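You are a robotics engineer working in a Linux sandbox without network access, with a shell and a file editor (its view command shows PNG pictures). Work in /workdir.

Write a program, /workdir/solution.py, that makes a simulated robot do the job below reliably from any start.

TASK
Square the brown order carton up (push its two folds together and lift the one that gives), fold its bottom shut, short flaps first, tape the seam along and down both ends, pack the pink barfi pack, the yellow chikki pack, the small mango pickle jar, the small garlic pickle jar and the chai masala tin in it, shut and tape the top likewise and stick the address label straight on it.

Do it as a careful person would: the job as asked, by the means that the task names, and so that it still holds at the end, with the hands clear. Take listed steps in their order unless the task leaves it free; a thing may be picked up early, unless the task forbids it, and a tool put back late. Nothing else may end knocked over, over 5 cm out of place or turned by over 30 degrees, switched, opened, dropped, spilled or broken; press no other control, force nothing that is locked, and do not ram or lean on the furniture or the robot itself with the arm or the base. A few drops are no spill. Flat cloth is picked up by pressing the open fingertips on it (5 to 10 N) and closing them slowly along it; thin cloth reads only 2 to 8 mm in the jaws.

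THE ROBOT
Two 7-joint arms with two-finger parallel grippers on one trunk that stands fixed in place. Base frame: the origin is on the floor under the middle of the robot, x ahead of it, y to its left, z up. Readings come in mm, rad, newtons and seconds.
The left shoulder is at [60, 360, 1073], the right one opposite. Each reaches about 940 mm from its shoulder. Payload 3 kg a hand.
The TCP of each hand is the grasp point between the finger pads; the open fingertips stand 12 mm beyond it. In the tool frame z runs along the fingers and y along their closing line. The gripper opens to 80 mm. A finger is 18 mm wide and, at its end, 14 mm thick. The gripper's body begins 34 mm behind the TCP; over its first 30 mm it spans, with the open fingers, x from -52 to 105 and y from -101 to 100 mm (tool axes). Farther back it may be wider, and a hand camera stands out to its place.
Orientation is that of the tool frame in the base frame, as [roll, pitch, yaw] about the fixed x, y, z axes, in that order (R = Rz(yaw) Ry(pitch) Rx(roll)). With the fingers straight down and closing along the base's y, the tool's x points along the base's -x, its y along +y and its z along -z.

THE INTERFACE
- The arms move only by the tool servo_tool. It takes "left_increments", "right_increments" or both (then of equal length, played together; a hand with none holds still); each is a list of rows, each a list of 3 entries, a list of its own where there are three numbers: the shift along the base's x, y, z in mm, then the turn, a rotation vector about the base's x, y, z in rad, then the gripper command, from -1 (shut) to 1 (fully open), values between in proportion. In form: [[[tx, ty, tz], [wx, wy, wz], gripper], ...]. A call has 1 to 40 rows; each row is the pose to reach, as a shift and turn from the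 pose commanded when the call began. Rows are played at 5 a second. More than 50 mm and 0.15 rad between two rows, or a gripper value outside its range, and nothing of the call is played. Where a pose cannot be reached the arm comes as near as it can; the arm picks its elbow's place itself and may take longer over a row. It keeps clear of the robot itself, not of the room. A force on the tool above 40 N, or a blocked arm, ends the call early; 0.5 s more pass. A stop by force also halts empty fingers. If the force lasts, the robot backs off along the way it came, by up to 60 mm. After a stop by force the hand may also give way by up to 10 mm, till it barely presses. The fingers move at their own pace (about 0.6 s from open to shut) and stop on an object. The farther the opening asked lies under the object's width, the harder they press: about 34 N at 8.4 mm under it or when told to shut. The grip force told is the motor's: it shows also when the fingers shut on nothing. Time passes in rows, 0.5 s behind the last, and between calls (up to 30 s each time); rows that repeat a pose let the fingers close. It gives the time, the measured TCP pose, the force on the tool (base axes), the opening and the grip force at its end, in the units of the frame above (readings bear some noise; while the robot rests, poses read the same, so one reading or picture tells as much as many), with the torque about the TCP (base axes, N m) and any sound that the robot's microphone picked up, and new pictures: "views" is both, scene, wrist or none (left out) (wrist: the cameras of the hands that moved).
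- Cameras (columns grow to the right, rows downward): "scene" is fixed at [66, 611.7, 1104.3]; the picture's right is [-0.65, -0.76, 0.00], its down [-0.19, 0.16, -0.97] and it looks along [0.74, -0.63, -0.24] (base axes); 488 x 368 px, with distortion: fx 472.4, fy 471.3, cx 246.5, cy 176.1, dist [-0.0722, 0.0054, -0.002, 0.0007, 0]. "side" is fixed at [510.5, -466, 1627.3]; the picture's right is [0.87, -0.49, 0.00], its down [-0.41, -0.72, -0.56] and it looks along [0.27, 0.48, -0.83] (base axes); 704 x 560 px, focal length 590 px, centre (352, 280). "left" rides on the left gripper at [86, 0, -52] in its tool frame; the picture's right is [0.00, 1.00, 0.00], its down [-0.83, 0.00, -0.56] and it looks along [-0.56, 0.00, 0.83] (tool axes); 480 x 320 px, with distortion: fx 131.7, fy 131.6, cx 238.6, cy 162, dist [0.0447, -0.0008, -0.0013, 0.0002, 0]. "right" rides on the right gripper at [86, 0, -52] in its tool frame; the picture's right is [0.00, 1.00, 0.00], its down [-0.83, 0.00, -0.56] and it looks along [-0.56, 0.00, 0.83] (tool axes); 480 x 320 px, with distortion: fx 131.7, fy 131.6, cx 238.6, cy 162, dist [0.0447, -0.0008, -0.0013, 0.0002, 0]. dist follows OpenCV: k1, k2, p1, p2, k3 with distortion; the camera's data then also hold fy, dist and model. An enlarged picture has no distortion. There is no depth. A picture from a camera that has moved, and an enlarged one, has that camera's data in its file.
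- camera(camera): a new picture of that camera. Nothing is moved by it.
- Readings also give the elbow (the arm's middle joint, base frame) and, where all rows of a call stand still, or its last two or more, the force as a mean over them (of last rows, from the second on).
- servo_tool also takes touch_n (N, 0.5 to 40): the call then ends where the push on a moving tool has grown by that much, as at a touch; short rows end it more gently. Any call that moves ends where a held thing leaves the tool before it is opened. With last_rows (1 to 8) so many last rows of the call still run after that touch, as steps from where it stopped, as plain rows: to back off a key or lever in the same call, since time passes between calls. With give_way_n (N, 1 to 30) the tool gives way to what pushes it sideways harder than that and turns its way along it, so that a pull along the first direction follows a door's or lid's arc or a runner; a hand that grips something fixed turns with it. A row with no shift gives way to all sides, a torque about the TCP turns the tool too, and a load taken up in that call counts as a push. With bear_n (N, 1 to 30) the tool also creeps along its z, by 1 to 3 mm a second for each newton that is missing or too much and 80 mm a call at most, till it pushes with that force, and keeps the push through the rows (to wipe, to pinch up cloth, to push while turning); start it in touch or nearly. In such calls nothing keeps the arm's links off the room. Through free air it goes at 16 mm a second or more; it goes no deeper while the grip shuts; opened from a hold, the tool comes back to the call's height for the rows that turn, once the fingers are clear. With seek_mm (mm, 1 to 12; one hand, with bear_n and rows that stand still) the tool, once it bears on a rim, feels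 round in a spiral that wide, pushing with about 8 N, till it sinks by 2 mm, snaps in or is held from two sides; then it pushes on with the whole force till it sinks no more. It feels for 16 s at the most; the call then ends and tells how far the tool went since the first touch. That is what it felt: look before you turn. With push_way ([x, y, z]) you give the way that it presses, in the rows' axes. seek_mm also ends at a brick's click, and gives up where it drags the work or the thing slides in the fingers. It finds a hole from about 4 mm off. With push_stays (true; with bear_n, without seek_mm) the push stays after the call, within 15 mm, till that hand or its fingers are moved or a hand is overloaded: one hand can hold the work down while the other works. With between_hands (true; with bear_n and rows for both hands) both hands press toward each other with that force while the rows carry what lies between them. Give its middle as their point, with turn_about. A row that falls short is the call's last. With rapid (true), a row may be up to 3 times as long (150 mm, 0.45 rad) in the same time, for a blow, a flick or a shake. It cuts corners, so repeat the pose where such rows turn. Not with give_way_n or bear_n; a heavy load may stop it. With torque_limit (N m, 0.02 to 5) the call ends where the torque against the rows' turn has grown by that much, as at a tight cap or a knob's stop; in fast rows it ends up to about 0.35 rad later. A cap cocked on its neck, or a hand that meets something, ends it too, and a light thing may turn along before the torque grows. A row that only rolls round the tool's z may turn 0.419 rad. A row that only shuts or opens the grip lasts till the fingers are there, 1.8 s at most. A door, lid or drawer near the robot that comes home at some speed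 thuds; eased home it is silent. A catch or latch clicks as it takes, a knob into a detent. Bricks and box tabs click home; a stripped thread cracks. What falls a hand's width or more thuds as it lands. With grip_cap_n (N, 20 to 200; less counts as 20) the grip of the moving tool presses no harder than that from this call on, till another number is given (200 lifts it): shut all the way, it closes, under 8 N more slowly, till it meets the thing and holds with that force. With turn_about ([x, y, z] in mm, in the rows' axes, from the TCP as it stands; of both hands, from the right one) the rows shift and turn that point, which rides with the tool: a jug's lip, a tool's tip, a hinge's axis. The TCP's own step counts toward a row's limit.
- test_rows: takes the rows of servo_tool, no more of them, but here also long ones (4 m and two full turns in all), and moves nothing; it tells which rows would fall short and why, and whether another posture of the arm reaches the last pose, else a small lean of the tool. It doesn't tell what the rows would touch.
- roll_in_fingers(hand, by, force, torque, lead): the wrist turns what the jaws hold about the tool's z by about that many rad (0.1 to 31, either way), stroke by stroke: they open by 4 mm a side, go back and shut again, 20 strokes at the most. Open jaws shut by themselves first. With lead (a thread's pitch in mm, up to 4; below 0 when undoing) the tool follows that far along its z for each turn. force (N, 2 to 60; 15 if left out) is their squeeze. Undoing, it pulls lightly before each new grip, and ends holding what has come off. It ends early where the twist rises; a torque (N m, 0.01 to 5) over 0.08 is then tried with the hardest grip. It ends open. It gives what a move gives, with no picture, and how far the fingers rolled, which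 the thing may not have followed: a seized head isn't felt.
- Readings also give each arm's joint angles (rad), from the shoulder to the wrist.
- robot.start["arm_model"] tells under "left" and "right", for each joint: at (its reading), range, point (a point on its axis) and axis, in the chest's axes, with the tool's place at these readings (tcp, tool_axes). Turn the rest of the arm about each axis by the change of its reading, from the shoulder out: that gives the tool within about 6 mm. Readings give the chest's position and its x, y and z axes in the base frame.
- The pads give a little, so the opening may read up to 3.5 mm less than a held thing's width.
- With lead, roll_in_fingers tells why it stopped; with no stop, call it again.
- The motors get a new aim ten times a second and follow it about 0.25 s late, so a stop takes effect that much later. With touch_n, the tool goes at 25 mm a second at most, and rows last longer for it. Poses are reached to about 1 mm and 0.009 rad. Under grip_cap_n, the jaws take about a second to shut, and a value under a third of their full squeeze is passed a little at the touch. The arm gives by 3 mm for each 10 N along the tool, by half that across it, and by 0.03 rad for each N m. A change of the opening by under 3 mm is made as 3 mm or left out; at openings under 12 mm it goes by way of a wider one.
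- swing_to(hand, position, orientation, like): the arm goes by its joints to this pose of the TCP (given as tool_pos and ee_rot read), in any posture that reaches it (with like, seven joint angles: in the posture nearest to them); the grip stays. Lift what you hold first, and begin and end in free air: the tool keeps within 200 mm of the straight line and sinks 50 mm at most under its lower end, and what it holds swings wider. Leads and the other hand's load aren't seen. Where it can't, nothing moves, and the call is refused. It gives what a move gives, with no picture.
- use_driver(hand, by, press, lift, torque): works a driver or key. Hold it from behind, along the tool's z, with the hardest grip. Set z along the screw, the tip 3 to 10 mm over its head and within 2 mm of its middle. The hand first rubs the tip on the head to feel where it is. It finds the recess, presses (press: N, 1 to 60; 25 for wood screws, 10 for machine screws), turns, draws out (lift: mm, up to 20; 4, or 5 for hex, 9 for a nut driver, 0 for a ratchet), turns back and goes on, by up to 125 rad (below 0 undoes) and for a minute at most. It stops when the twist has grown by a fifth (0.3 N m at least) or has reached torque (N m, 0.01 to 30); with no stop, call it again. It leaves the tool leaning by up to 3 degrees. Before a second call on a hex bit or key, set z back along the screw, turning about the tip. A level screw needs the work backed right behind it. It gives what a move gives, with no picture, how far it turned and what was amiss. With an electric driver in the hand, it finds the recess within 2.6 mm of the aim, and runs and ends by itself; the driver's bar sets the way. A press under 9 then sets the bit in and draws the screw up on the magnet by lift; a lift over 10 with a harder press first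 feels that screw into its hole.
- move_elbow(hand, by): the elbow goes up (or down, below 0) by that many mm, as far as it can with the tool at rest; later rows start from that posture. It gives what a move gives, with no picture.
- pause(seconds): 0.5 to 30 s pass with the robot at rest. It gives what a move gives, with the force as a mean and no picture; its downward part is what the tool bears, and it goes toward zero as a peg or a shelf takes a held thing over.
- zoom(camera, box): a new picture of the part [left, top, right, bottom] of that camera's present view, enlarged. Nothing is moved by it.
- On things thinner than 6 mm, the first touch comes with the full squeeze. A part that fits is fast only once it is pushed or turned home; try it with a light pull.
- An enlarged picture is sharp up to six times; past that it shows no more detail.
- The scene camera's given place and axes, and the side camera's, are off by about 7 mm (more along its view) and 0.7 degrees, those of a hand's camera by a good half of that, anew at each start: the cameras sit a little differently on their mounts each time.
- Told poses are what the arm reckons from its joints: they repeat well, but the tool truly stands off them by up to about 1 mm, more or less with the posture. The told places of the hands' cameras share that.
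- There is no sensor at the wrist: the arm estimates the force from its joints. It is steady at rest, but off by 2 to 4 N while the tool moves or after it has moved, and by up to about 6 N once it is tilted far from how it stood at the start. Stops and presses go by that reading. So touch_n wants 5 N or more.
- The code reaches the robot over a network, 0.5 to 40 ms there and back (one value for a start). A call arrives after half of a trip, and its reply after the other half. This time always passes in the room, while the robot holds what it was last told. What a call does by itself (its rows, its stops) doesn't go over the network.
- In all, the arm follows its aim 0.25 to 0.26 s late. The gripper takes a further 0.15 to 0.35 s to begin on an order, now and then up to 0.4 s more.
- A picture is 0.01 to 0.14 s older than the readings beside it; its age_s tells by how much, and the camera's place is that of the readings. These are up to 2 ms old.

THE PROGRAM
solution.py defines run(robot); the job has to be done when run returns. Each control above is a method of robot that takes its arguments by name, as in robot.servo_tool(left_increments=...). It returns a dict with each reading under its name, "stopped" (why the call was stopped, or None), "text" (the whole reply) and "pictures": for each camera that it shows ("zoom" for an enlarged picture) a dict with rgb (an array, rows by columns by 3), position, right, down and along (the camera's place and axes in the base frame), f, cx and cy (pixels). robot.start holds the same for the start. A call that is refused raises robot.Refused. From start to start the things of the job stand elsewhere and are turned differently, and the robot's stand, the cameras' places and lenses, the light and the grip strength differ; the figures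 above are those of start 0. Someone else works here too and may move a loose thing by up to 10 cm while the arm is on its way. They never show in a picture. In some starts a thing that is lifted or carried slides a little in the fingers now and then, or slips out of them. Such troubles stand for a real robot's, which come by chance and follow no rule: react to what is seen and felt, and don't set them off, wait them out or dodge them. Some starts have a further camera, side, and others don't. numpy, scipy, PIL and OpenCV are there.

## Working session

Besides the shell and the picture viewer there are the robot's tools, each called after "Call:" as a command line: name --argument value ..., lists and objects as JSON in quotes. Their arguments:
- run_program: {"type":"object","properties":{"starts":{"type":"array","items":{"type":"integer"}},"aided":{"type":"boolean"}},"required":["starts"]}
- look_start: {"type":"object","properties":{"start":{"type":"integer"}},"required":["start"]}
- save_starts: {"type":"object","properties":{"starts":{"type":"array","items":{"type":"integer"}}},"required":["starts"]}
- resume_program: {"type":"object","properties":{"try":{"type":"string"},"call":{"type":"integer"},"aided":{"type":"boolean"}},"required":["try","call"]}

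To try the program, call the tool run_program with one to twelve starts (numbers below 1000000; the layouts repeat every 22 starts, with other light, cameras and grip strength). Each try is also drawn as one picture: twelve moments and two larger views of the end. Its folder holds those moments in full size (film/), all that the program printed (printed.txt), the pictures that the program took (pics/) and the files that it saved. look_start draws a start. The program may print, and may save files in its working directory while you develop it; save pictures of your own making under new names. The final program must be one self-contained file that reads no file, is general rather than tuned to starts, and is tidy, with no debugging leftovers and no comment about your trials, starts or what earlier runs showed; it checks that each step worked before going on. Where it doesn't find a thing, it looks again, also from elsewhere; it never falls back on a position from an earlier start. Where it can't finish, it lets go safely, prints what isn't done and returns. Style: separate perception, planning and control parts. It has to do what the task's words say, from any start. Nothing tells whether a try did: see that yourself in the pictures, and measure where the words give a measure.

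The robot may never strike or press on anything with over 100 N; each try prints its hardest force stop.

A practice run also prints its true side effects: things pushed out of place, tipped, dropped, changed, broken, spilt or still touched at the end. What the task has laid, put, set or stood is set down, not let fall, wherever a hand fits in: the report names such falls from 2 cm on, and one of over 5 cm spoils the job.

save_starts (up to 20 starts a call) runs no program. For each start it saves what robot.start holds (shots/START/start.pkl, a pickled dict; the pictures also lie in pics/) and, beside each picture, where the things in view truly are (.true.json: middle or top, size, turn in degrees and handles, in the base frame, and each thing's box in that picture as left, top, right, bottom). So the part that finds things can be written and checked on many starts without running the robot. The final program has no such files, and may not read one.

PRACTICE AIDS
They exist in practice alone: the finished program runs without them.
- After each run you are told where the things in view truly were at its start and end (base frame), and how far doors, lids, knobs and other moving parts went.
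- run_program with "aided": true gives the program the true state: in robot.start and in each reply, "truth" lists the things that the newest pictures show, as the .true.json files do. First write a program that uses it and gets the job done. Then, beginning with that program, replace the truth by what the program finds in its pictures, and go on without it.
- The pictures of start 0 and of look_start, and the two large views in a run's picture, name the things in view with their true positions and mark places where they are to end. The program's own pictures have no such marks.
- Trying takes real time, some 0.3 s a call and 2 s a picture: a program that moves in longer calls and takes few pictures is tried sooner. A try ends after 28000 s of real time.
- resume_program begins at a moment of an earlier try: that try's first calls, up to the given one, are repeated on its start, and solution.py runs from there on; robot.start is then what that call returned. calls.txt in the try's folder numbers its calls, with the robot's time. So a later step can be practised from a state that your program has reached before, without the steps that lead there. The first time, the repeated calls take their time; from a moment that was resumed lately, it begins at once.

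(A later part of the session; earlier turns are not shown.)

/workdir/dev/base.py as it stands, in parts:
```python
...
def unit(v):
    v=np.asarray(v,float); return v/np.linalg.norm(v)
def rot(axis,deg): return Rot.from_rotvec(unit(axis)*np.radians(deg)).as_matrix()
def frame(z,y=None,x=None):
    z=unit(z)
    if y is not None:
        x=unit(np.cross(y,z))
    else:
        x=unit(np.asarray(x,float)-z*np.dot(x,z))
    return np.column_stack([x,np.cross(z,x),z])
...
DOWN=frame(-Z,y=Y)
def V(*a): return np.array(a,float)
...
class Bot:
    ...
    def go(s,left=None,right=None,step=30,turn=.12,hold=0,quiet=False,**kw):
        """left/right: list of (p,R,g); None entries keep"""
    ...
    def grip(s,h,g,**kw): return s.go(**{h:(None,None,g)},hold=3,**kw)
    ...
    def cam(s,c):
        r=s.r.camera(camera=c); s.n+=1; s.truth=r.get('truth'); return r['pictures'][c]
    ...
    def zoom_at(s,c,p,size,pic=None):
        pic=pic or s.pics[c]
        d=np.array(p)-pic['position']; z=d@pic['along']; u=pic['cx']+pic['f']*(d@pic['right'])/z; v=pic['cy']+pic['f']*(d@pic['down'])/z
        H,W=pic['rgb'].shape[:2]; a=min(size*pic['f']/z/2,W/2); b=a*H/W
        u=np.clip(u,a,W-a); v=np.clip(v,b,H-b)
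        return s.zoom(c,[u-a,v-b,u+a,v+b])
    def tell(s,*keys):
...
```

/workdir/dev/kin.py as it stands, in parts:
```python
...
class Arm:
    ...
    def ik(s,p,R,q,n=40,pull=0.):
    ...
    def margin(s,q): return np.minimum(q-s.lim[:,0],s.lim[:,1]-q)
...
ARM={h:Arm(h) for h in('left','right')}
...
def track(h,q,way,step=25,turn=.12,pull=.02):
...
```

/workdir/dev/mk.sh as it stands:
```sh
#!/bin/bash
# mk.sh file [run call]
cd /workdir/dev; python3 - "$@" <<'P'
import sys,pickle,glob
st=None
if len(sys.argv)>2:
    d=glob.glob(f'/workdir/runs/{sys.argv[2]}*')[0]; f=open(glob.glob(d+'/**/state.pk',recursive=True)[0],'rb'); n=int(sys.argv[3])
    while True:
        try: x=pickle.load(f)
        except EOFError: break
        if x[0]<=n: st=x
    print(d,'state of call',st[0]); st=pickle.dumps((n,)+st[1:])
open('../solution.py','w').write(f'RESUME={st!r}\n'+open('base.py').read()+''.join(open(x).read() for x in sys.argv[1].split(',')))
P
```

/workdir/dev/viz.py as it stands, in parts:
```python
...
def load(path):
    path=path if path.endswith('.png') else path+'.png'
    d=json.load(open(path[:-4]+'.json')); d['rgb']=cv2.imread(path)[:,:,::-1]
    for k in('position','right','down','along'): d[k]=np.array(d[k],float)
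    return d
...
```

Call:
resume_program --try "015_start0" --call 16 --aided true

```text
start 0: the program ran to its end; ended at 351 s after 30 calls; force stops 1, the hardest at 40 N; side effects: none; picture: runs/019_start0/film.png
truly, at the start (base frame, mm): brown order carton middle [666.0, 41.0, 742.0], turned -91.0 degrees; pink barfi pack middle [820.0, 323.0, 758.0], turned 4.0 degrees; brown order carton inside top [622.0, 42.0, 828.0], turned -91.0 degrees; yellow chikki pack middle [874.0, 240.0, 755.0], turned 12.0 degrees; small mango pickle jar middle [638.0, 236.0, 761.0], turned -77.0 degrees; small garlic pickle jar middle [715.0, 328.0, 761.0], turned -95.0 degrees; chai masala tin middle [759.0, 214.0, 761.0], turned -94.0 degrees; address label middle [885.0, -272.0, 815.0], turned -120.0 degrees; brown order carton back bottom flap middle [569.0, -127.0, 752.0], turned to 0.0 degrees (shut 90.0, open 0.0); brown order carton right bottom flap middle [572.0, -162.0, 745.0], turned to -0.0 degrees (shut 90.0, open 0.0); brown order carton back wall middle [663.0, -129.0, 752.0], turned to 178.0 degrees (shut 90.0, open 0.0); brown order carton front bottom flap middle [573.0, 43.0, 742.0], turned to 0.0 degrees (shut 90.0, open 0.0); brown order carton right wall middle [662.0, -164.0, 745.0], turned to 2.0 degrees (shut 90.0, open 0.0); brown order carton left bottom flap middle [577.0, 78.0, 749.0], turned to 0.0 degrees (shut 90.0, open 0.0); brown order carton left wall middle [667.0, 76.0, 749.0], turned to 2.0 degrees (shut 90.0, open 0.0); brown order carton back top flap middle [757.0, -131.0, 752.0], turned to 0.0 degrees (shut 90.0, open 0.0)
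truly, at the end (base frame, mm): brown order carton middle [669.0, 376.0, 742.0], turned -88.0 degrees; pink barfi pack middle [852.0, 387.0, 758.0], turned -63.0 degrees; brown order carton inside top [624.0, 375.0, 828.0], turned -88.0 degrees; yellow chikki pack middle [874.0, 240.0, 755.0], turned 12.0 degrees; small mango pickle jar middle [635.0, 525.0, 761.0], turned -80.0 degrees; small garlic pickle jar middle [701.0, 527.0, 761.0], turned -98.0 degrees; chai masala tin middle [754.0, 526.0, 761.0], turned -116.0 degrees; address label middle [885.0, -272.0, 815.0], turned -120.0 degrees; brown order carton back bottom flap middle [579.0, 225.0, 827.0], turned to 1.5 degrees (shut 90.0, open 0.0); brown order carton right bottom flap middle [584.0, 179.0, 783.0], turned to -0.2 degrees (shut 90.0, open 0.0); brown order carton back wall middle [673.0, 228.0, 828.0], turned to 150.9 degrees (shut 90.0, open 0.0); brown order carton right wall middle [674.0, 181.0, 783.0], turned to 29.1 degrees (shut 90.0, open 0.0); brown order carton right top flap middle [764.0, 183.0, 783.0], turned to -0.0 degrees (shut 90.0, open 0.0); brown order carton back top flap middle [767.0, 230.0, 828.0], turned to 0.0 degrees (shut 90.0, open 0.0); brown order carton front bottom flap middle [575.0, 374.0, 742.0], turned to 0.1 degrees (shut 90.0, open 0.0); brown order carton left bottom flap middle [578.0, 420.0, 786.0], turned to 1.1 degrees (shut 90.0, open 0.0)
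truly, parts that move: brown order carton back bottom flap turns from 90 (shut) to 0 (open) degrees: 0 at the start, -1.1 to 1.5 on the way, 1.5 at the end; brown order carton right bottom flap turns from 90 (shut) to 0 (open) degrees: -0 at the start, -0.2 to -0 on the way, -0.2 at the end; brown order carton back wall turns from 90 (shut) to 0 (open) degrees: 178 at the start, 68.1 to 178 on the way, 150.9 at the end; brown order carton front bottom flap turns from 90 (shut) to 0 (open) degrees: 0 at the start, -0.2 to 0.1 on the way, 0.1 at the end; brown order carton right wall turns from 90 (shut) to 0 (open) degrees: 2 at the start, 2 to 111.9 on the way, 29.1 at the end; brown order carton left bottom flap turns from 90 (shut) to 0 (open) degrees: 0 at the start, 0 to 2.7 on the way, 1.1 at the end; brown order carton left wall turns from 90 (shut) to 0 (open) degrees: 2 at the start, 2 to 111.9 on the way, 41.2 at the end; brown order carton back top flap turns from 90 (shut) to 0 (open) degrees: 0 at the start, 0 to 0 on the way, 0 at the end
   T: right wall=111.9
      [665.0, -135.0, 743.0] [-0.6 -1.2 -1.9] 35.5 698.5754587650299
   T: right wall=45.4
      [666.0, -113.0, 743.0] [-0.2 -1.1 -2.2] 41.9 702.1063792705536
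   T: right wall=46.9
      [669.0, 56.0, 744.0] [  1.  -11.   -0.9] 50.5 708.7844126224518
#24 t=52 r [668.  -47.3 857.7] e[ 7.  49.6 39.8] a1.7 F[ 0.8  1.  -2.8] w48.1 stopped in row 5 (left hand): the force on the tool passed its limit at 40 N (the readings stops so far: 1, the hardest at 40 N
   T: right wall=41.2
      [668.0, 91.0, 744.0] [ 0.8  1.  -2.8] 52.0 710.4575622081757
   T: right wall=35.4
      [672.0, 256.0, 743.0] [ 1.2 -2.7 -3.5] 61.5 728.5273206233978
   T: right wall=29.1
      [672.0, 256.0, 743.0] [-0.2 -1.6 -2.9] 94.1 730.1583342552185
   T: right wall=29.1
      [672.0, 256.0, 743.0] [-0.3 -4.1 -1.7] 96.9 820.8465492725372
   T: right wall=29.1
      [672.0, 256.0, 743.0] [ 0.1  0.3 -1.7] 347.6 823.9224483966827
```

```bash
cd /workdir; for d in runs/00[2-5]*; do echo $d; ls $d/pics | grep png | tr '\n' ' '; echo; done; cat dev/e1.py; cat dev/e4.py | head -30
```

```text
runs/002_start0
000_left.png 000_right.png 000_scene.png 000_side.png 001_zoom.png 002_zoom.png 003_zoom.png 004_zoom.png 005_zoom.png 006_zoom.png 007_zoom.png 
runs/003_start0
000_left.png 000_right.png 000_scene.png 000_side.png 002_right.png 003_zoom.png 005_right.png 006_zoom.png 007_zoom.png 008_zoom.png 009_zoom.png 
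runs/004_start0
000_left.png 000_right.png 000_scene.png 000_side.png 002_right.png 003_zoom.png 004_zoom.png 007_right.png 008_zoom.png 012_right.png 013_zoom.png 016_zoom.png 
runs/005_start0
000_left.png 000_right.png 000_scene.png 000_side.png 005_zoom.png 010_zoom.png 012_zoom.png 014_zoom.png 017_zoom.png 019_zoom.png 021_zoom.png 
def run(robot):
    b=Bot(robot)
    b.go(right=(V(800,-470,930),DOWN),quiet=True)
    p=b.cam('right')
    b.zoom_at('right',V(860,-470,770),420,p)
    b.zoom_at('right',V(970,-440,770),160,p)
    b.go(right=(V(800,-560,850),rot(Z,35)@DOWN),quiet=True)
    p=b.cam('right')
    b.zoom_at('right',V(960,-440,770),200,p)
    b.go(right=(V(800,-560,930),rot(Z,35)@DOWN),quiet=True)
    b.go(right=(V(820,-380,930),rot(Z,-15)@DOWN),quiet=True)
    b.go(right=(V(830,-380,850),rot(Z,-15)@DOWN),quiet=True)
    p=b.cam('right')
    b.zoom_at('right',V(980,-440,770),160,p)
    b.go(right=(V(600,-380,950),DOWN),quiet=True)
    b.zoom('side',[586,440,704,534])
def run(robot):
    b=Bot(robot)
    b.go(left=(V(450,450,1300),),quiet=True)
    c=b.pics['scene']['position']; p=V(600,-100,1040); d=p-c; a=np.degrees(np.arctan2(d[1],d[0]))
    out=[]
    for k,g in((0,1),(90,1),(180,-1)):
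        b.go(right=(p,rot(Z,a+k)@DOWN,g),hold=3,quiet=True)
        z=b.zoom_at('scene',p+V(0,0,60),300)
        out.append((b.pos('right'),b.R('right'),b.last['right_joint angles']))
        z=b.zoom_at('scene',p+V(0,0,190),700)
    pickle.dump(out,open('o.pk','wb'))
```

```bash
cd /workdir; python3 dev/mont.py 004 2 700 zoom; python3 -c "
import pickle,numpy as np
S=pickle.load(open('shots/0/start.pkl','rb'))
for h in('left','right'): print(np.round(S['arm_model'][h]['range'],2).tolist())
print(np.round(S['arm_model']['right']['point']).tolist(), S['arm_model']['right']['tcp'])
"
```

```text
/workdir/runs/004_start0 5
[[-2.86, 2.86], [-1.73, 1.73], [-2.86, 2.86], [0.1, 3.04], [-2.86, 2.86], [-0.58, 3.12], [-3.65, 2.08]]
[[-2.86, 2.86], [-1.73, 1.73], [-2.86, 2.86], [0.1, 3.04], [-2.86, 2.86], [-0.58, 3.12], [-3.65, 2.08]]
[[60.0, -360.0, 0.0], [60.0, -360.0, 0.0], [52.0, -363.0, 316.0], [124.0, -322.0, 318.0], [430.0, -146.0, 146.0], [430.0, -146.0, 146.0], [506.0, -102.0, 39.0]] [505.8, -102.1, -61.0]
```

View /tmp/a.png

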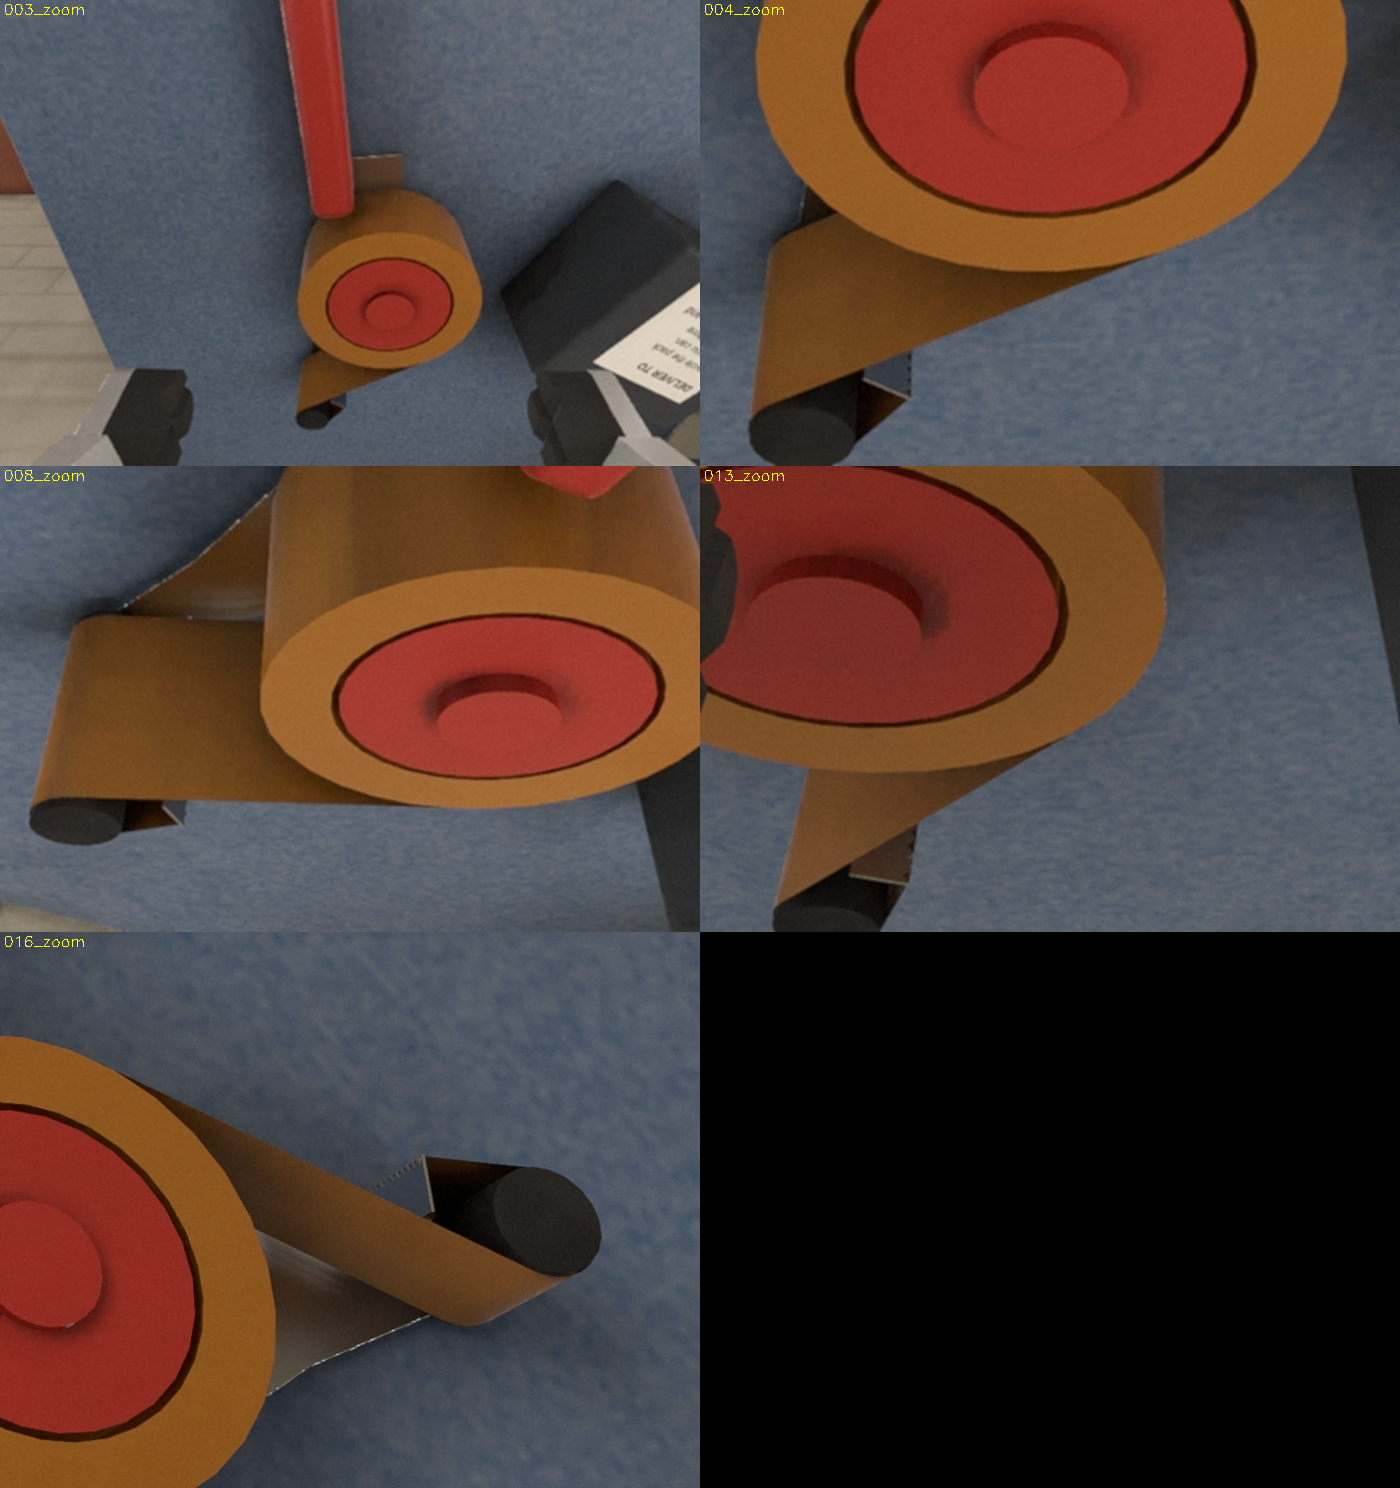

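```bash
cd /workdir/dev; cat > g1.py <<'E'
def run(robot):
    b=Bot(robot)
    G=rot(Z,5); H=V(767,-489,769); R=G@DOWN
    p=H+G@V(45,0,0)
    b.go(left=(V(450,400,1150),),right=(p+V(0,0,80),R,.3),quiet=True)
    b.go(right=(p+V(0,0,-2),),step=15,hold=2)
    b.cam('right'); b.tell('gun')
    b.grip('right',-1); print(b.last['right_grasp_force'])
    for dz in(10,30,100):
        b.go(right=(p+V(0,0,dz),),step=8,hold=3); print(b.last['right_wrist_torque'])
        b.cam('right'); T=b.tell('gun')
    print(T)
    robot.pause(seconds=10); b.n+=1
    b.cam('right'); T=b.tell('gun'); b.cam('side'); b.cam('scene')
E
./mk.sh g1.py; python3 - <<'E'
exec(open('/workdir/dev/kin.py').read())
np.set_printoptions(precision=2)
a=ARM['right']
# gun frame: u,v,w ; tool x=-u, y=v, z=-w
def gunR(t,e):
    t=unit(t); hd=np.cos(np.radians(e))*t+np.sin(np.radians(e))*Z; z=np.cross(t,Z)
    return frame(z,x=hd)
G=rot(Z,5); p=V(811,-485,869); q,e=a.ik(p,G@DOWN,a.at,100,.02); print(q,e)
for t in(V(-1,0,0),V(-1,1,0)):
  for e in(110,90,50,20):
    Q,w=track('right',q,[(V(700,-300,1000),G@DOWN),(V(700,-100,950),gunR(t,e))]); print(t,e,Q[-1],w,a.margin(Q).min())
E
```

```text
[-0.08  0.92 -0.13  1.19  0.12  1.04 -0.31] 7.513316132007294e-05
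[-1.  0.  0.] 110 [-0.06  0.74  0.19  1.7   1.55  1.42  1.06] 0.005657641495747196 0.8773986408627694
[-1.  0.  0.] 90 [-0.09  0.74  0.23  1.7   1.53  1.4   0.71] 0.0055475238748621735 0.8773986408627694
[-1.  0.  0.] 50 [-0.15  0.75  0.3   1.7   1.49  1.37  0.01] 0.0055475238748621735 0.8773986408627694
[-1.  0.  0.] 20 [-0.19  0.76  0.35  1.7   1.47  1.35 -0.51] 0.0055475238748621735 0.8773986408627694
[-1.  1.  0.] 110 [-0.09  0.52  0.38  2.08  2.49  1.    0.53] 0.0055475238748621735 0.3745086783959728
[-1.  1.  0.] 90 [-0.1   0.52  0.39  2.08  2.49  0.99  0.18] 0.0055475238748621735 0.37550771401474314
[-1.  1.  0.] 50 [-0.12  0.52  0.4   2.08  2.48  0.99 -0.53] 0.006090136891158937 0.37837610158854584
[-1.  1.  0.] 20 [-0.13  0.53  0.42  2.08  2.48  0.98 -1.06] 0.019100314700943265 0.3815856842631433
```

Call:
run_program --starts '[0]' --aided true

```text
start 0: the program ran to its end; ended at 25 s after 14 calls; force stops 0; side effects: order tape gun is still touched; picture: runs/020_start0/film.png
truly, at the start (base frame, mm): brown order carton middle [666.0, 41.0, 742.0], turned -91.0 degrees; pink barfi pack middle [820.0, 323.0, 758.0], turned 4.0 degrees; brown order carton inside top [622.0, 42.0, 828.0], turned -91.0 degrees; yellow chikki pack middle [874.0, 240.0, 755.0], turned 12.0 degrees; small mango pickle jar middle [638.0, 236.0, 761.0], turned -77.0 degrees; small garlic pickle jar middle [715.0, 328.0, 761.0], turned -95.0 degrees; chai masala tin middle [759.0, 214.0, 761.0], turned -94.0 degrees; address label middle [885.0, -272.0, 815.0], turned -120.0 degrees; brown order carton back bottom flap middle [569.0, -127.0, 752.0], turned to 0.0 degrees (shut 90.0, open 0.0); brown order carton right bottom flap middle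 [572.0, -162.0, 745.0], turned to -0.0 degrees (shut 90.0, open 0.0); brown order carton back wall middle [663.0, -129.0, 752.0], turned to 178.0 degrees (shut 90.0, open 0.0); brown order carton front bottom flap middle [573.0, 43.0, 742.0], turned to 0.0 degrees (shut 90.0, open 0.0); brown order carton right wall middle [662.0, -164.0, 745.0], turned to 2.0 degrees (shut 90.0, open 0.0); brown order carton left bottom flap middle [577.0, 78.0, 749.0], turned to 0.0 degrees (shut 90.0, open 0.0); brown order carton left wall middle [667.0, 76.0, 749.0], turned to 2.0 degrees (shut 90.0, open 0.0); brown order carton back top flap middle [757.0, -131.0, 752.0], turned to 0.0 degrees (shut 90.0, open 0.0)
truly, at the end (base frame, mm): brown order carton middle [666.0, 41.0, 742.0], turned -91.0 degrees; pink barfi pack middle [820.0, 323.0, 758.0], turned 4.0 degrees; brown order carton inside top [622.0, 42.0, 828.0], turned -91.0 degrees; yellow chikki pack middle [874.0, 240.0, 755.0], turned 12.0 degrees; small mango pickle jar middle [638.0, 236.0, 761.0], turned -77.0 degrees; small garlic pickle jar middle [715.0, 328.0, 761.0], turned -95.0 degrees; chai masala tin middle [759.0, 214.0, 761.0], turned -94.0 degrees; address label middle [885.0, -272.0, 815.0], turned -120.0 degrees; red tape gun middle [858.0, -464.0, 871.0], turned 5.0 degrees; label feeder middle [907.0, -285.0, 777.0], turned -120.0 degrees; brown order carton right top flap middle [752.0, -166.0, 745.0], turned to -0.0 degrees (shut 90.0, open 0.0); brown order carton right wall middle [662.0, -164.0, 745.0], turned to 2.0 degrees (shut 90.0, open 0.0); brown order carton back top flap middle [757.0, -131.0, 752.0], turned to 0.0 degrees (shut 90.0, open 0.0); brown order carton back wall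 middle [663.0, -129.0, 752.0], turned to 178.0 degrees (shut 90.0, open 0.0); brown order carton right bottom flap middle [572.0, -162.0, 745.0], turned to -0.0 degrees (shut 90.0, open 0.0); brown order carton back bottom flap middle [569.0, -127.0, 752.0], turned to 0.0 degrees (shut 90.0, open 0.0)
truly, parts that move: brown order carton back bottom flap turns from 90 (shut) to 0 (open) degrees: 0 at the start, 0 to 0 on the way, 0 at the end; brown order carton right bottom flap turns from 90 (shut) to 0 (open) degrees: -0 at the start, -0 to -0 on the way, -0 at the end; brown order carton back wall turns from 90 (shut) to 0 (open) degrees: 178 at the start, 178 to 178 on the way, 178 at the end; brown order carton front bottom flap turns from 90 (shut) to 0 (open) degrees: 0 at the start, 0 to 0 on the way, 0 at the end; brown order carton right wall turns from 90 (shut) to 0 (open) degrees: 2 at the start, 2 to 2 on the way, 2 at the end; brown order carton left bottom flap turns from 90 (shut) to 0 (open) degrees: 0 at the start, 0 to 0 on the way, 0 at the end; brown order carton left wall turns from 90 (shut) to 0 (open) degrees: 2 at the start, 2 to 2 on the way, 2 at the end; brown order carton back top flap turns from 90 (shut) to 0 (open) degrees: 0 at the start, 0 to 0 on the way, 0 at the end
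, 'foot_top_z': [740.0, 783.0]}, 'small garlic pickle jar': {'name': 'small garlic pickle jar', 'centre': [715.0, 328.0, 761.0], 'size': [54.0, 54.0, 43.0], 'yaw': -95.0, 'tilt': 0, 'foot_top_z': [740.0, 783.0]}, 'chai masala tin': {'name': 'chai masala tin', 'centre': [759.0, 214.0, 761.0], 'size': [54.0, 54.0, 42.0], 'yaw': -94.0, 'tilt': 0, 'foot_top_z': [740.0, 782.0]}, 'address label': {'name': 'address label', 'centre': [885.0, -272.0, 815.0], 'size': [76.0, 114.0, 0.0], 'yaw': -120.0, 'tilt': 0, 'foot_top_z': [814.0, 816.0]}, 'red tape gun': {'name': 'red tape gun', 'centre': [858.0, -464.0, 871.0], 'size': [307.0, 125.0, 58.0], 'yaw': 5.0, 'tilt': 0, 'foot_top_z': [842.0, 900.0], 'handles': [[766.0, -490.0, 871.0]]}, 'label feeder': {'name': 'label feeder', 'centre': [907.0, -285.0, 777.0], 'size': [120.0, 118.0, 75.0], 'yaw': -120.0, 'tilt': 0, 'foot_top_z': [740.0, 815.0]}, 'brown order carton right top flap': {'name': 'brown order carton right top flap', 'centre': [752.0, -166.0, 745.0], 'handles': [[787.0, -167.0, 745.0]], 'moves': 'turns', 'axis': [-0.02, -1.0, 0.03], 'pivot': [709.0, -165.0, 745.0], 'now': -0.0, 'shut_open': [90.0, 0.0]}, 'brown order carton right wall': {'name': 'brown order carton right wall', 'centre': [662.0, -164.0, 745.0], 'moves': 'turns', 'axis': [-1.0, 0.02, 0.0], 'pivot': [664.0, -79.0, 743.0], 'now': 2.0, 'shut_open': [90.0, 0.0]}, 'brown order carton back top flap': {'name': 'brown order carton back top flap', 'centre': [757.0, -131.0, 752.0], 'handles': [[791.0, -132.0, 752.0]], 'moves': 'turns', 'axis': [0.02, 1.0, 0.0], 'pivot': [713.0, -130.0, 752.0], 'now': 0.0, 'shut_open': [90.0, 0.0]}, 'brown order carton back wall': {'name': 'brown order carton back wall', 'centre': [663.0, -129.0, 752.0], 'moves': 'turns', 'axis': [-1.0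, 0.02, 0.0], 'pivot': [660.0, -249.0, 750.0], 'now': 178.0, 'shut_open': [90.0, 0.0]}, 'brown order carton right bottom flap': {'name': 'brown order carton right bottom flap', 'centre': [572.0, -162.0, 745.0], 'handles': [[538.0, -134.0, 744.0]], 'moves': 'turns', 'axis': [0.02, 1.0, -0.03], 'pivot': [615.0, -163.0, 745.0], 'now': -0.0, 'shut_open': [90.0, 0.0]}, 'brown order carton back bottom flap': {'name': 'brown order carton back bottom flap', 'centre': [569.0, -127.0, 752.0], 'handles': [[533.0, -165.0, 752.0]], 'moves': 'turns', 'axis': [-0.02, -1.0, 0.0], 'pivot': [612.0, -128.0, 752.0], 'now': 0.0, 'shut_open': [90.0, 0.0]}}
   T: red tape gun [858.0, -464.0, 871.0] yaw5.0 tilt0
```

```bash
cd /workdir; cut -c1-200 runs/020_start0/printed.txt; python3 dev/mont.py 020 3 480 0,3,5,6
```

```text
#2 t=6 r [ 811.9 -485.3  766.7] e[ 0.1 -0.2 -0.3] a0.1 F[-1.2 -0.7 -1. ] w52.0  
   T: red tape gun [859.0, -463.0, 769.0] yaw5.0 tilt0
#4 t=8 r [ 812.  -485.2  766.9] e[ 0.2 -0.1 -0.1] a0.1 F[-0.9 -0.8 -0.1] w21.9  
34.0
#5 t=10 r [ 811.6 -484.9  779. ] e[-0.2  0.2  0. ] a0.2 F[-1.  -1.1 -6. ] w21.9  
[0.06, 0.21, 0.01]
   T: red tape gun [858.0, -464.0, 781.0] yaw5.0 tilt0
#7 t=12 r [ 811.2 -485.5  798.9] e[-0.6 -0.4 -0.1] a0.2 F[-0.4 -0.3 -6.5] w21.9  
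[-0.07, 0.25, -0.1]
   T: red tape gun [858.0, -464.0, 801.0] yaw5.0 tilt0
#9 t=14 r [ 810.9 -485.3  869.1] e[-0.9 -0.2  0.1] a0.2 F[-0.1 -1.1 -8.1] w21.9  
[0.03, 0.27, -0.06]
   T: red tape gun [858.0, -464.0, 871.0] yaw5.0 tilt0
{'brown order carton': {'name': 'brown order carton', 'centre': [666.0, 41.0, 742.0], 'size': [240.0, 101.0, 4.0], 'yaw': -91.0, 'tilt': 0, 'foot_top_z': [740.0, 743.0]}, 'pink barfi pack': {'name': '
   T: red tape gun [858.0, -464.0, 871.0] yaw5.0 tilt0
/workdir/runs/020_start0 4
```

View /tmp/a.png

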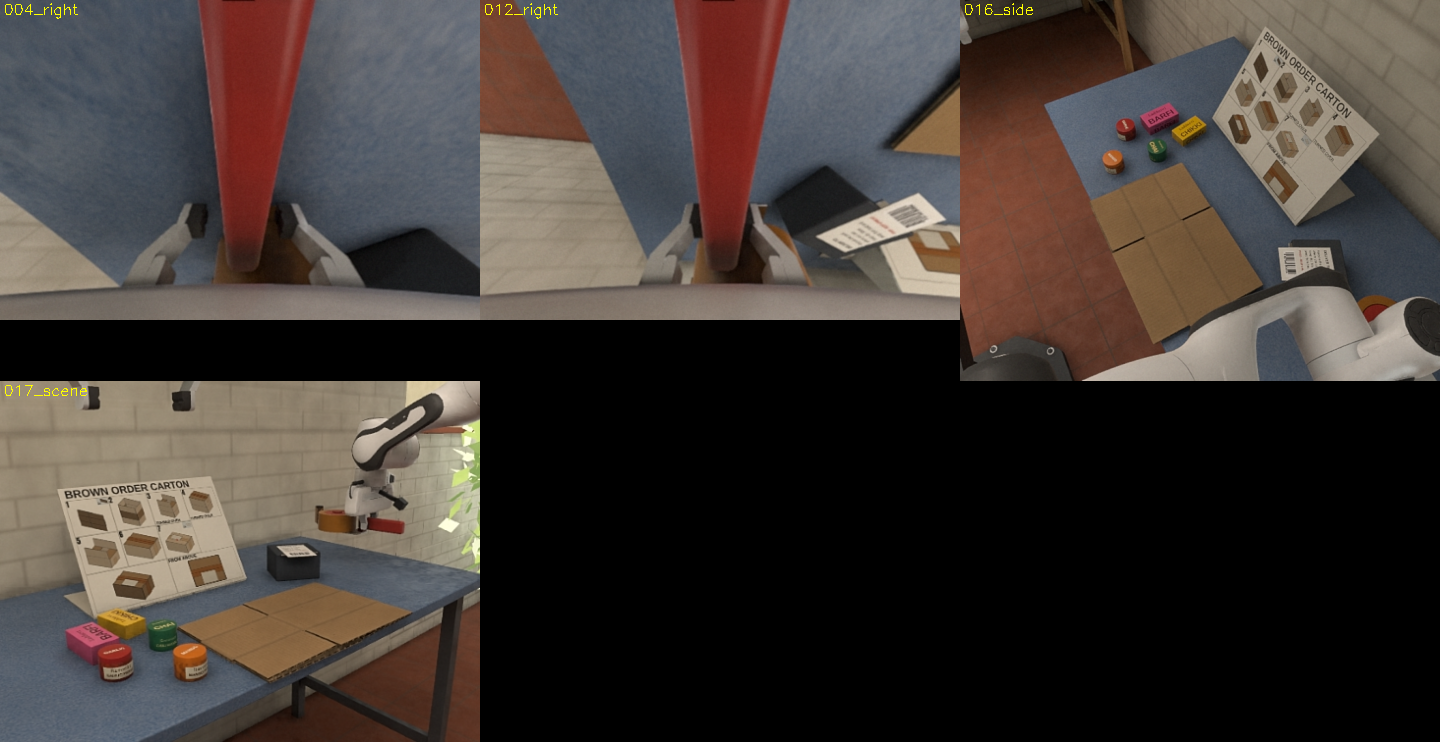

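```bash
cd /workdir/dev; cat > g2.py <<'E'
def gun(c,t,e,n=Z):
    t=unit(t); hd=np.cos(np.radians(e))*t+np.sin(np.radians(e))*n
    R=frame(np.cross(t,n),x=hd); return (np.array(c,float)-R@V(-190,-33,-2),R)
def run(robot):
    b=Bot(robot)
    def look(c):
        b.zoom_at('scene',c+V(0,0,30),330); b.tell('gun'); print('    ',b.last['right_wrist_torque'],b.last['right_width'],b.last['right_grasp_force'])
    b.go(left=(V(600,100,800),DOWN,0),quiet=True)
    b.go(left=(V(600,100,745),),step=5,touch_n=15)
    c=V(780,-180,850)
    b.go(right=[(V(700,-300,1000),),gun(c,-X,75)],hold=2); look(c)
    c=V(780,-180,775); b.go(right=gun(c,-X,75),hold=2,step=15); 
    for z in (768,764,761,758):
        c=V(780,-180,z); b.go(right=gun(c,-X,75),hold=2,step=2)
    look(c)
    for x in (760,720,660):
        c=V(x,-180,758); b.go(right=gun(c,-X,75),hold=0,step=8); look(c)
    for d in (10,30,60):
        c=V(660,-180,758+d); b.go(right=gun(c,-X,75),hold=2,step=5); look(c)
E
./mk.sh g2.py 020 9
```

```text
/workdir/runs/020_start0 state of call 9
```

Call:
resume_program --try "020_start0" --call 9 --aided true

```text
start 0: the program ran to its end; ended at 45 s after 22 calls; force stops 0; side effects: order carton left bottom is still touched; order tape gun is still touched; picture: runs/021_start0/film.png
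truly, at the start (base frame, mm): brown order carton middle [666.0, 41.0, 742.0], turned -91.0 degrees; pink barfi pack middle [820.0, 323.0, 758.0], turned 4.0 degrees; brown order carton inside top [622.0, 42.0, 828.0], turned -91.0 degrees; yellow chikki pack middle [874.0, 240.0, 755.0], turned 12.0 degrees; small mango pickle jar middle [638.0, 236.0, 761.0], turned -77.0 degrees; small garlic pickle jar middle [715.0, 328.0, 761.0], turned -95.0 degrees; chai masala tin middle [759.0, 214.0, 761.0], turned -94.0 degrees; address label middle [885.0, -272.0, 815.0], turned -120.0 degrees; brown order carton back bottom flap middle [569.0, -127.0, 752.0], turned to 0.0 degrees (shut 90.0, open 0.0); brown order carton right bottom flap middle [572.0, -162.0, 745.0], turned to -0.0 degrees (shut 90.0, open 0.0); brown order carton back wall middle [663.0, -129.0, 752.0], turned to 178.0 degrees (shut 90.0, open 0.0); brown order carton front bottom flap middle [573.0, 43.0, 742.0], turned to 0.0 degrees (shut 90.0, open 0.0); brown order carton right wall middle [662.0, -164.0, 745.0], turned to 2.0 degrees (shut 90.0, open 0.0); brown order carton left bottom flap middle [577.0, 78.0, 749.0], turned to 0.0 degrees (shut 90.0, open 0.0); brown order carton left wall middle [667.0, 76.0, 749.0], turned to 2.0 degrees (shut 90.0, open 0.0); brown order carton back top flap middle [757.0, -131.0, 752.0], turned to 0.0 degrees (shut 90.0, open 0.0)
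truly, at the end (base frame, mm): brown order carton middle [667.0, 40.0, 742.0], turned -91.0 degrees; pink barfi pack middle [820.0, 323.0, 758.0], turned 4.0 degrees; brown order carton inside top [622.0, 42.0, 828.0], turned -91.0 degrees; yellow chikki pack middle [874.0, 240.0, 755.0], turned 12.0 degrees; small mango pickle jar middle [638.0, 236.0, 761.0], turned -77.0 degrees; small garlic pickle jar middle [715.0, 328.0, 761.0], turned -95.0 degrees; chai masala tin middle [759.0, 214.0, 761.0], turned -94.0 degrees; address label middle [885.0, -272.0, 815.0], turned -120.0 degrees; brown order carton left bottom flap middle [578.0, 78.0, 748.0], turned to 0.3 degrees (shut 90.0, open 0.0); brown order carton front bottom flap middle [573.0, 43.0, 742.0], turned to 0.0 degrees (shut 90.0, open 0.0); brown order carton left wall middle [667.0, 76.0, 749.0], turned to 2.0 degrees (shut 90.0, open 0.0); red tape gun middle [671.0, -180.0, 968.0], turned 0.0 degrees; brown order carton left top flap middle [757.0, 74.0, 749.0], turned to 0.0 degrees (shut 90.0, open 0.0); brown order carton front top flap middle [760.0, 38.0, 742.0], turned to 0.0 degrees (shut 90.0, open 0.0); brown order carton back bottom flap middle [569.0, -127.0, 752.0], turned to 0.0 degrees (shut 90.0, open 0.0); brown order carton back wall middle [663.0, -129.0, 752.0], turned to 178.0 degrees (shut 90.0, open 0.0)
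truly, parts that move: brown order carton back bottom flap turns from 90 (shut) to 0 (open) degrees: 0 at the start, 0 to 0 on the way, 0 at the end; brown order carton right bottom flap turns from 90 (shut) to 0 (open) degrees: -0 at the start, -0 to -0 on the way, -0 at the end; brown order carton back wall turns from 90 (shut) to 0 (open) degrees: 178 at the start, 178 to 178 on the way, 178 at the end; brown order carton front bottom flap turns from 90 (shut) to 0 (open) degrees: 0 at the start, 0 to 0 on the way, 0 at the end; brown order carton right wall turns from 90 (shut) to 0 (open) degrees: 2 at the start, 2 to 2 on the way, 2 at the end; brown order carton left bottom flap turns from 90 (shut) to 0 (open) degrees: 0 at the start, 0 to 0.3 on the way, 0.3 at the end; brown order carton left wall turns from 90 (shut) to 0 (open) degrees: 2 at the start, 2 to 2 on the way, 2 at the end; brown order carton back top flap turns from 90 (shut) to 0 (open) degrees: 0 at the start, 0 to 0.5 on the way, 0.5 at the end
#11 t=21 l [600.3  99.4 762.8] e[ 0.3 -0.6 17.8] a0.4 F[-1.   1.   1.5] w39.8 stopped in row 10 (left hand): the force on the tool changed by as much as was asked; the  
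#12 t=27 r [ 761.7 -178.  1041.8] e[-1.   0.  -0.3] a0.5 F[-0.1 -1.6 -6.4] w21.9  
   T: red tape gun [791.0, -180.0, 999.0] yaw1.0 tilt90
     [0.21, 0.22, -0.05] 21.9 34.3
#14 t=29 r [ 761.9 -178.1  966.9] e[-0.8 -0.1 -0.2] a0.2 F[-1.5 -1.2 -6.8] w21.9  
#15 t=31 r [ 762.  -178.4  960.4] e[-0.7 -0.4  0.3] a0.2 F[-0.9 -1.6 -5.9] w21.9  
#16 t=32 r [ 762.  -178.5  957.4] e[-0.7 -0.5  1.3] a0.2 F[-0.9 -1.8 -2.3] w21.9  
#17 t=34 r [ 761.9 -178.4  956.1] e[-0.8 -0.4  3. ] a0.3 F[-1.6 -2.6  3.1] w21.9  
#18 t=35 r [ 762.1 -178.6  955.3] e[-0.6 -0.6  5.2] a0.3 F[-2.  -2.8  6.8] w21.9  
   T: red tape gun [792.0, -181.0, 913.0] yaw0.0 tilt90
     [0.26, 0.23, 0.06] 21.9 33.6
#20 t=36 r [ 742.7 -178.2  955.4] e[ 0.  -0.2  5.3] a1.1 F[ 1.2 -1.3  8. ] w21.9  
   T: red tape gun [773.0, -180.0, 913.0] yaw1.0 tilt90
     [0.27, -0.22, -0.07] 21.9 34.2
#22 t=38 r [ 702.5 -177.7  955.5] e[-0.2  0.3  5.4] a1.2 F[ 1.1 -3.1  9.6] w21.9  
   T: red tape gun [733.0, -180.0, 913.0] yaw1.0 tilt90
     [0.3, -0.25, -0.06] 21.9 34.4
#24 t=40 r [ 642.6 -177.6  955.2] e[-0.1  0.4  5.1] a1.3 F[ 1.2 -3.3  5.5] w21.9  
   T: red tape gun [673.0, -180.0, 913.0] yaw1.0 tilt90
     [0.5, -0.36, -0.15] 21.9 33.8
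#26 t=41 r [ 641.9 -177.7  960.1] e[-0.8  0.3  0. ] a0.2 F[-0.8 -3.  -6. ] w21.9  
   T: red tape gun [671.0, -180.0, 917.0] yaw0.0 tilt90
     [0.22, 0.21, -0.17] 21.9 34.2
#28 t=43 r [ 641.6 -177.7  980. ] e[-1.1  0.3 -0.1] a0.2 F[ 0.8 -2.6 -6.8] w21.9  
   T: red tape gun [671.0, -180.0, 937.0] yaw0.0 tilt90
     [0.37, 0.16, -0.09] 21.9 34.0
#30 t=45 r [ 641.7 -177.8 1010.3] e[-1.   0.2  0.2] a0.2 F[ 0.8 -2.3 -7.9] w21.9  
   T: red tape gun [671.0, -180.0, 968.0] yaw0.0 tilt90
     [0.54, 0.16, -0.03] 21.9 33.9
```

```bash
cd /workdir; python3 dev/mont.py - 3 480 zoom
```

```text
/workdir/runs/021_start0 8
```

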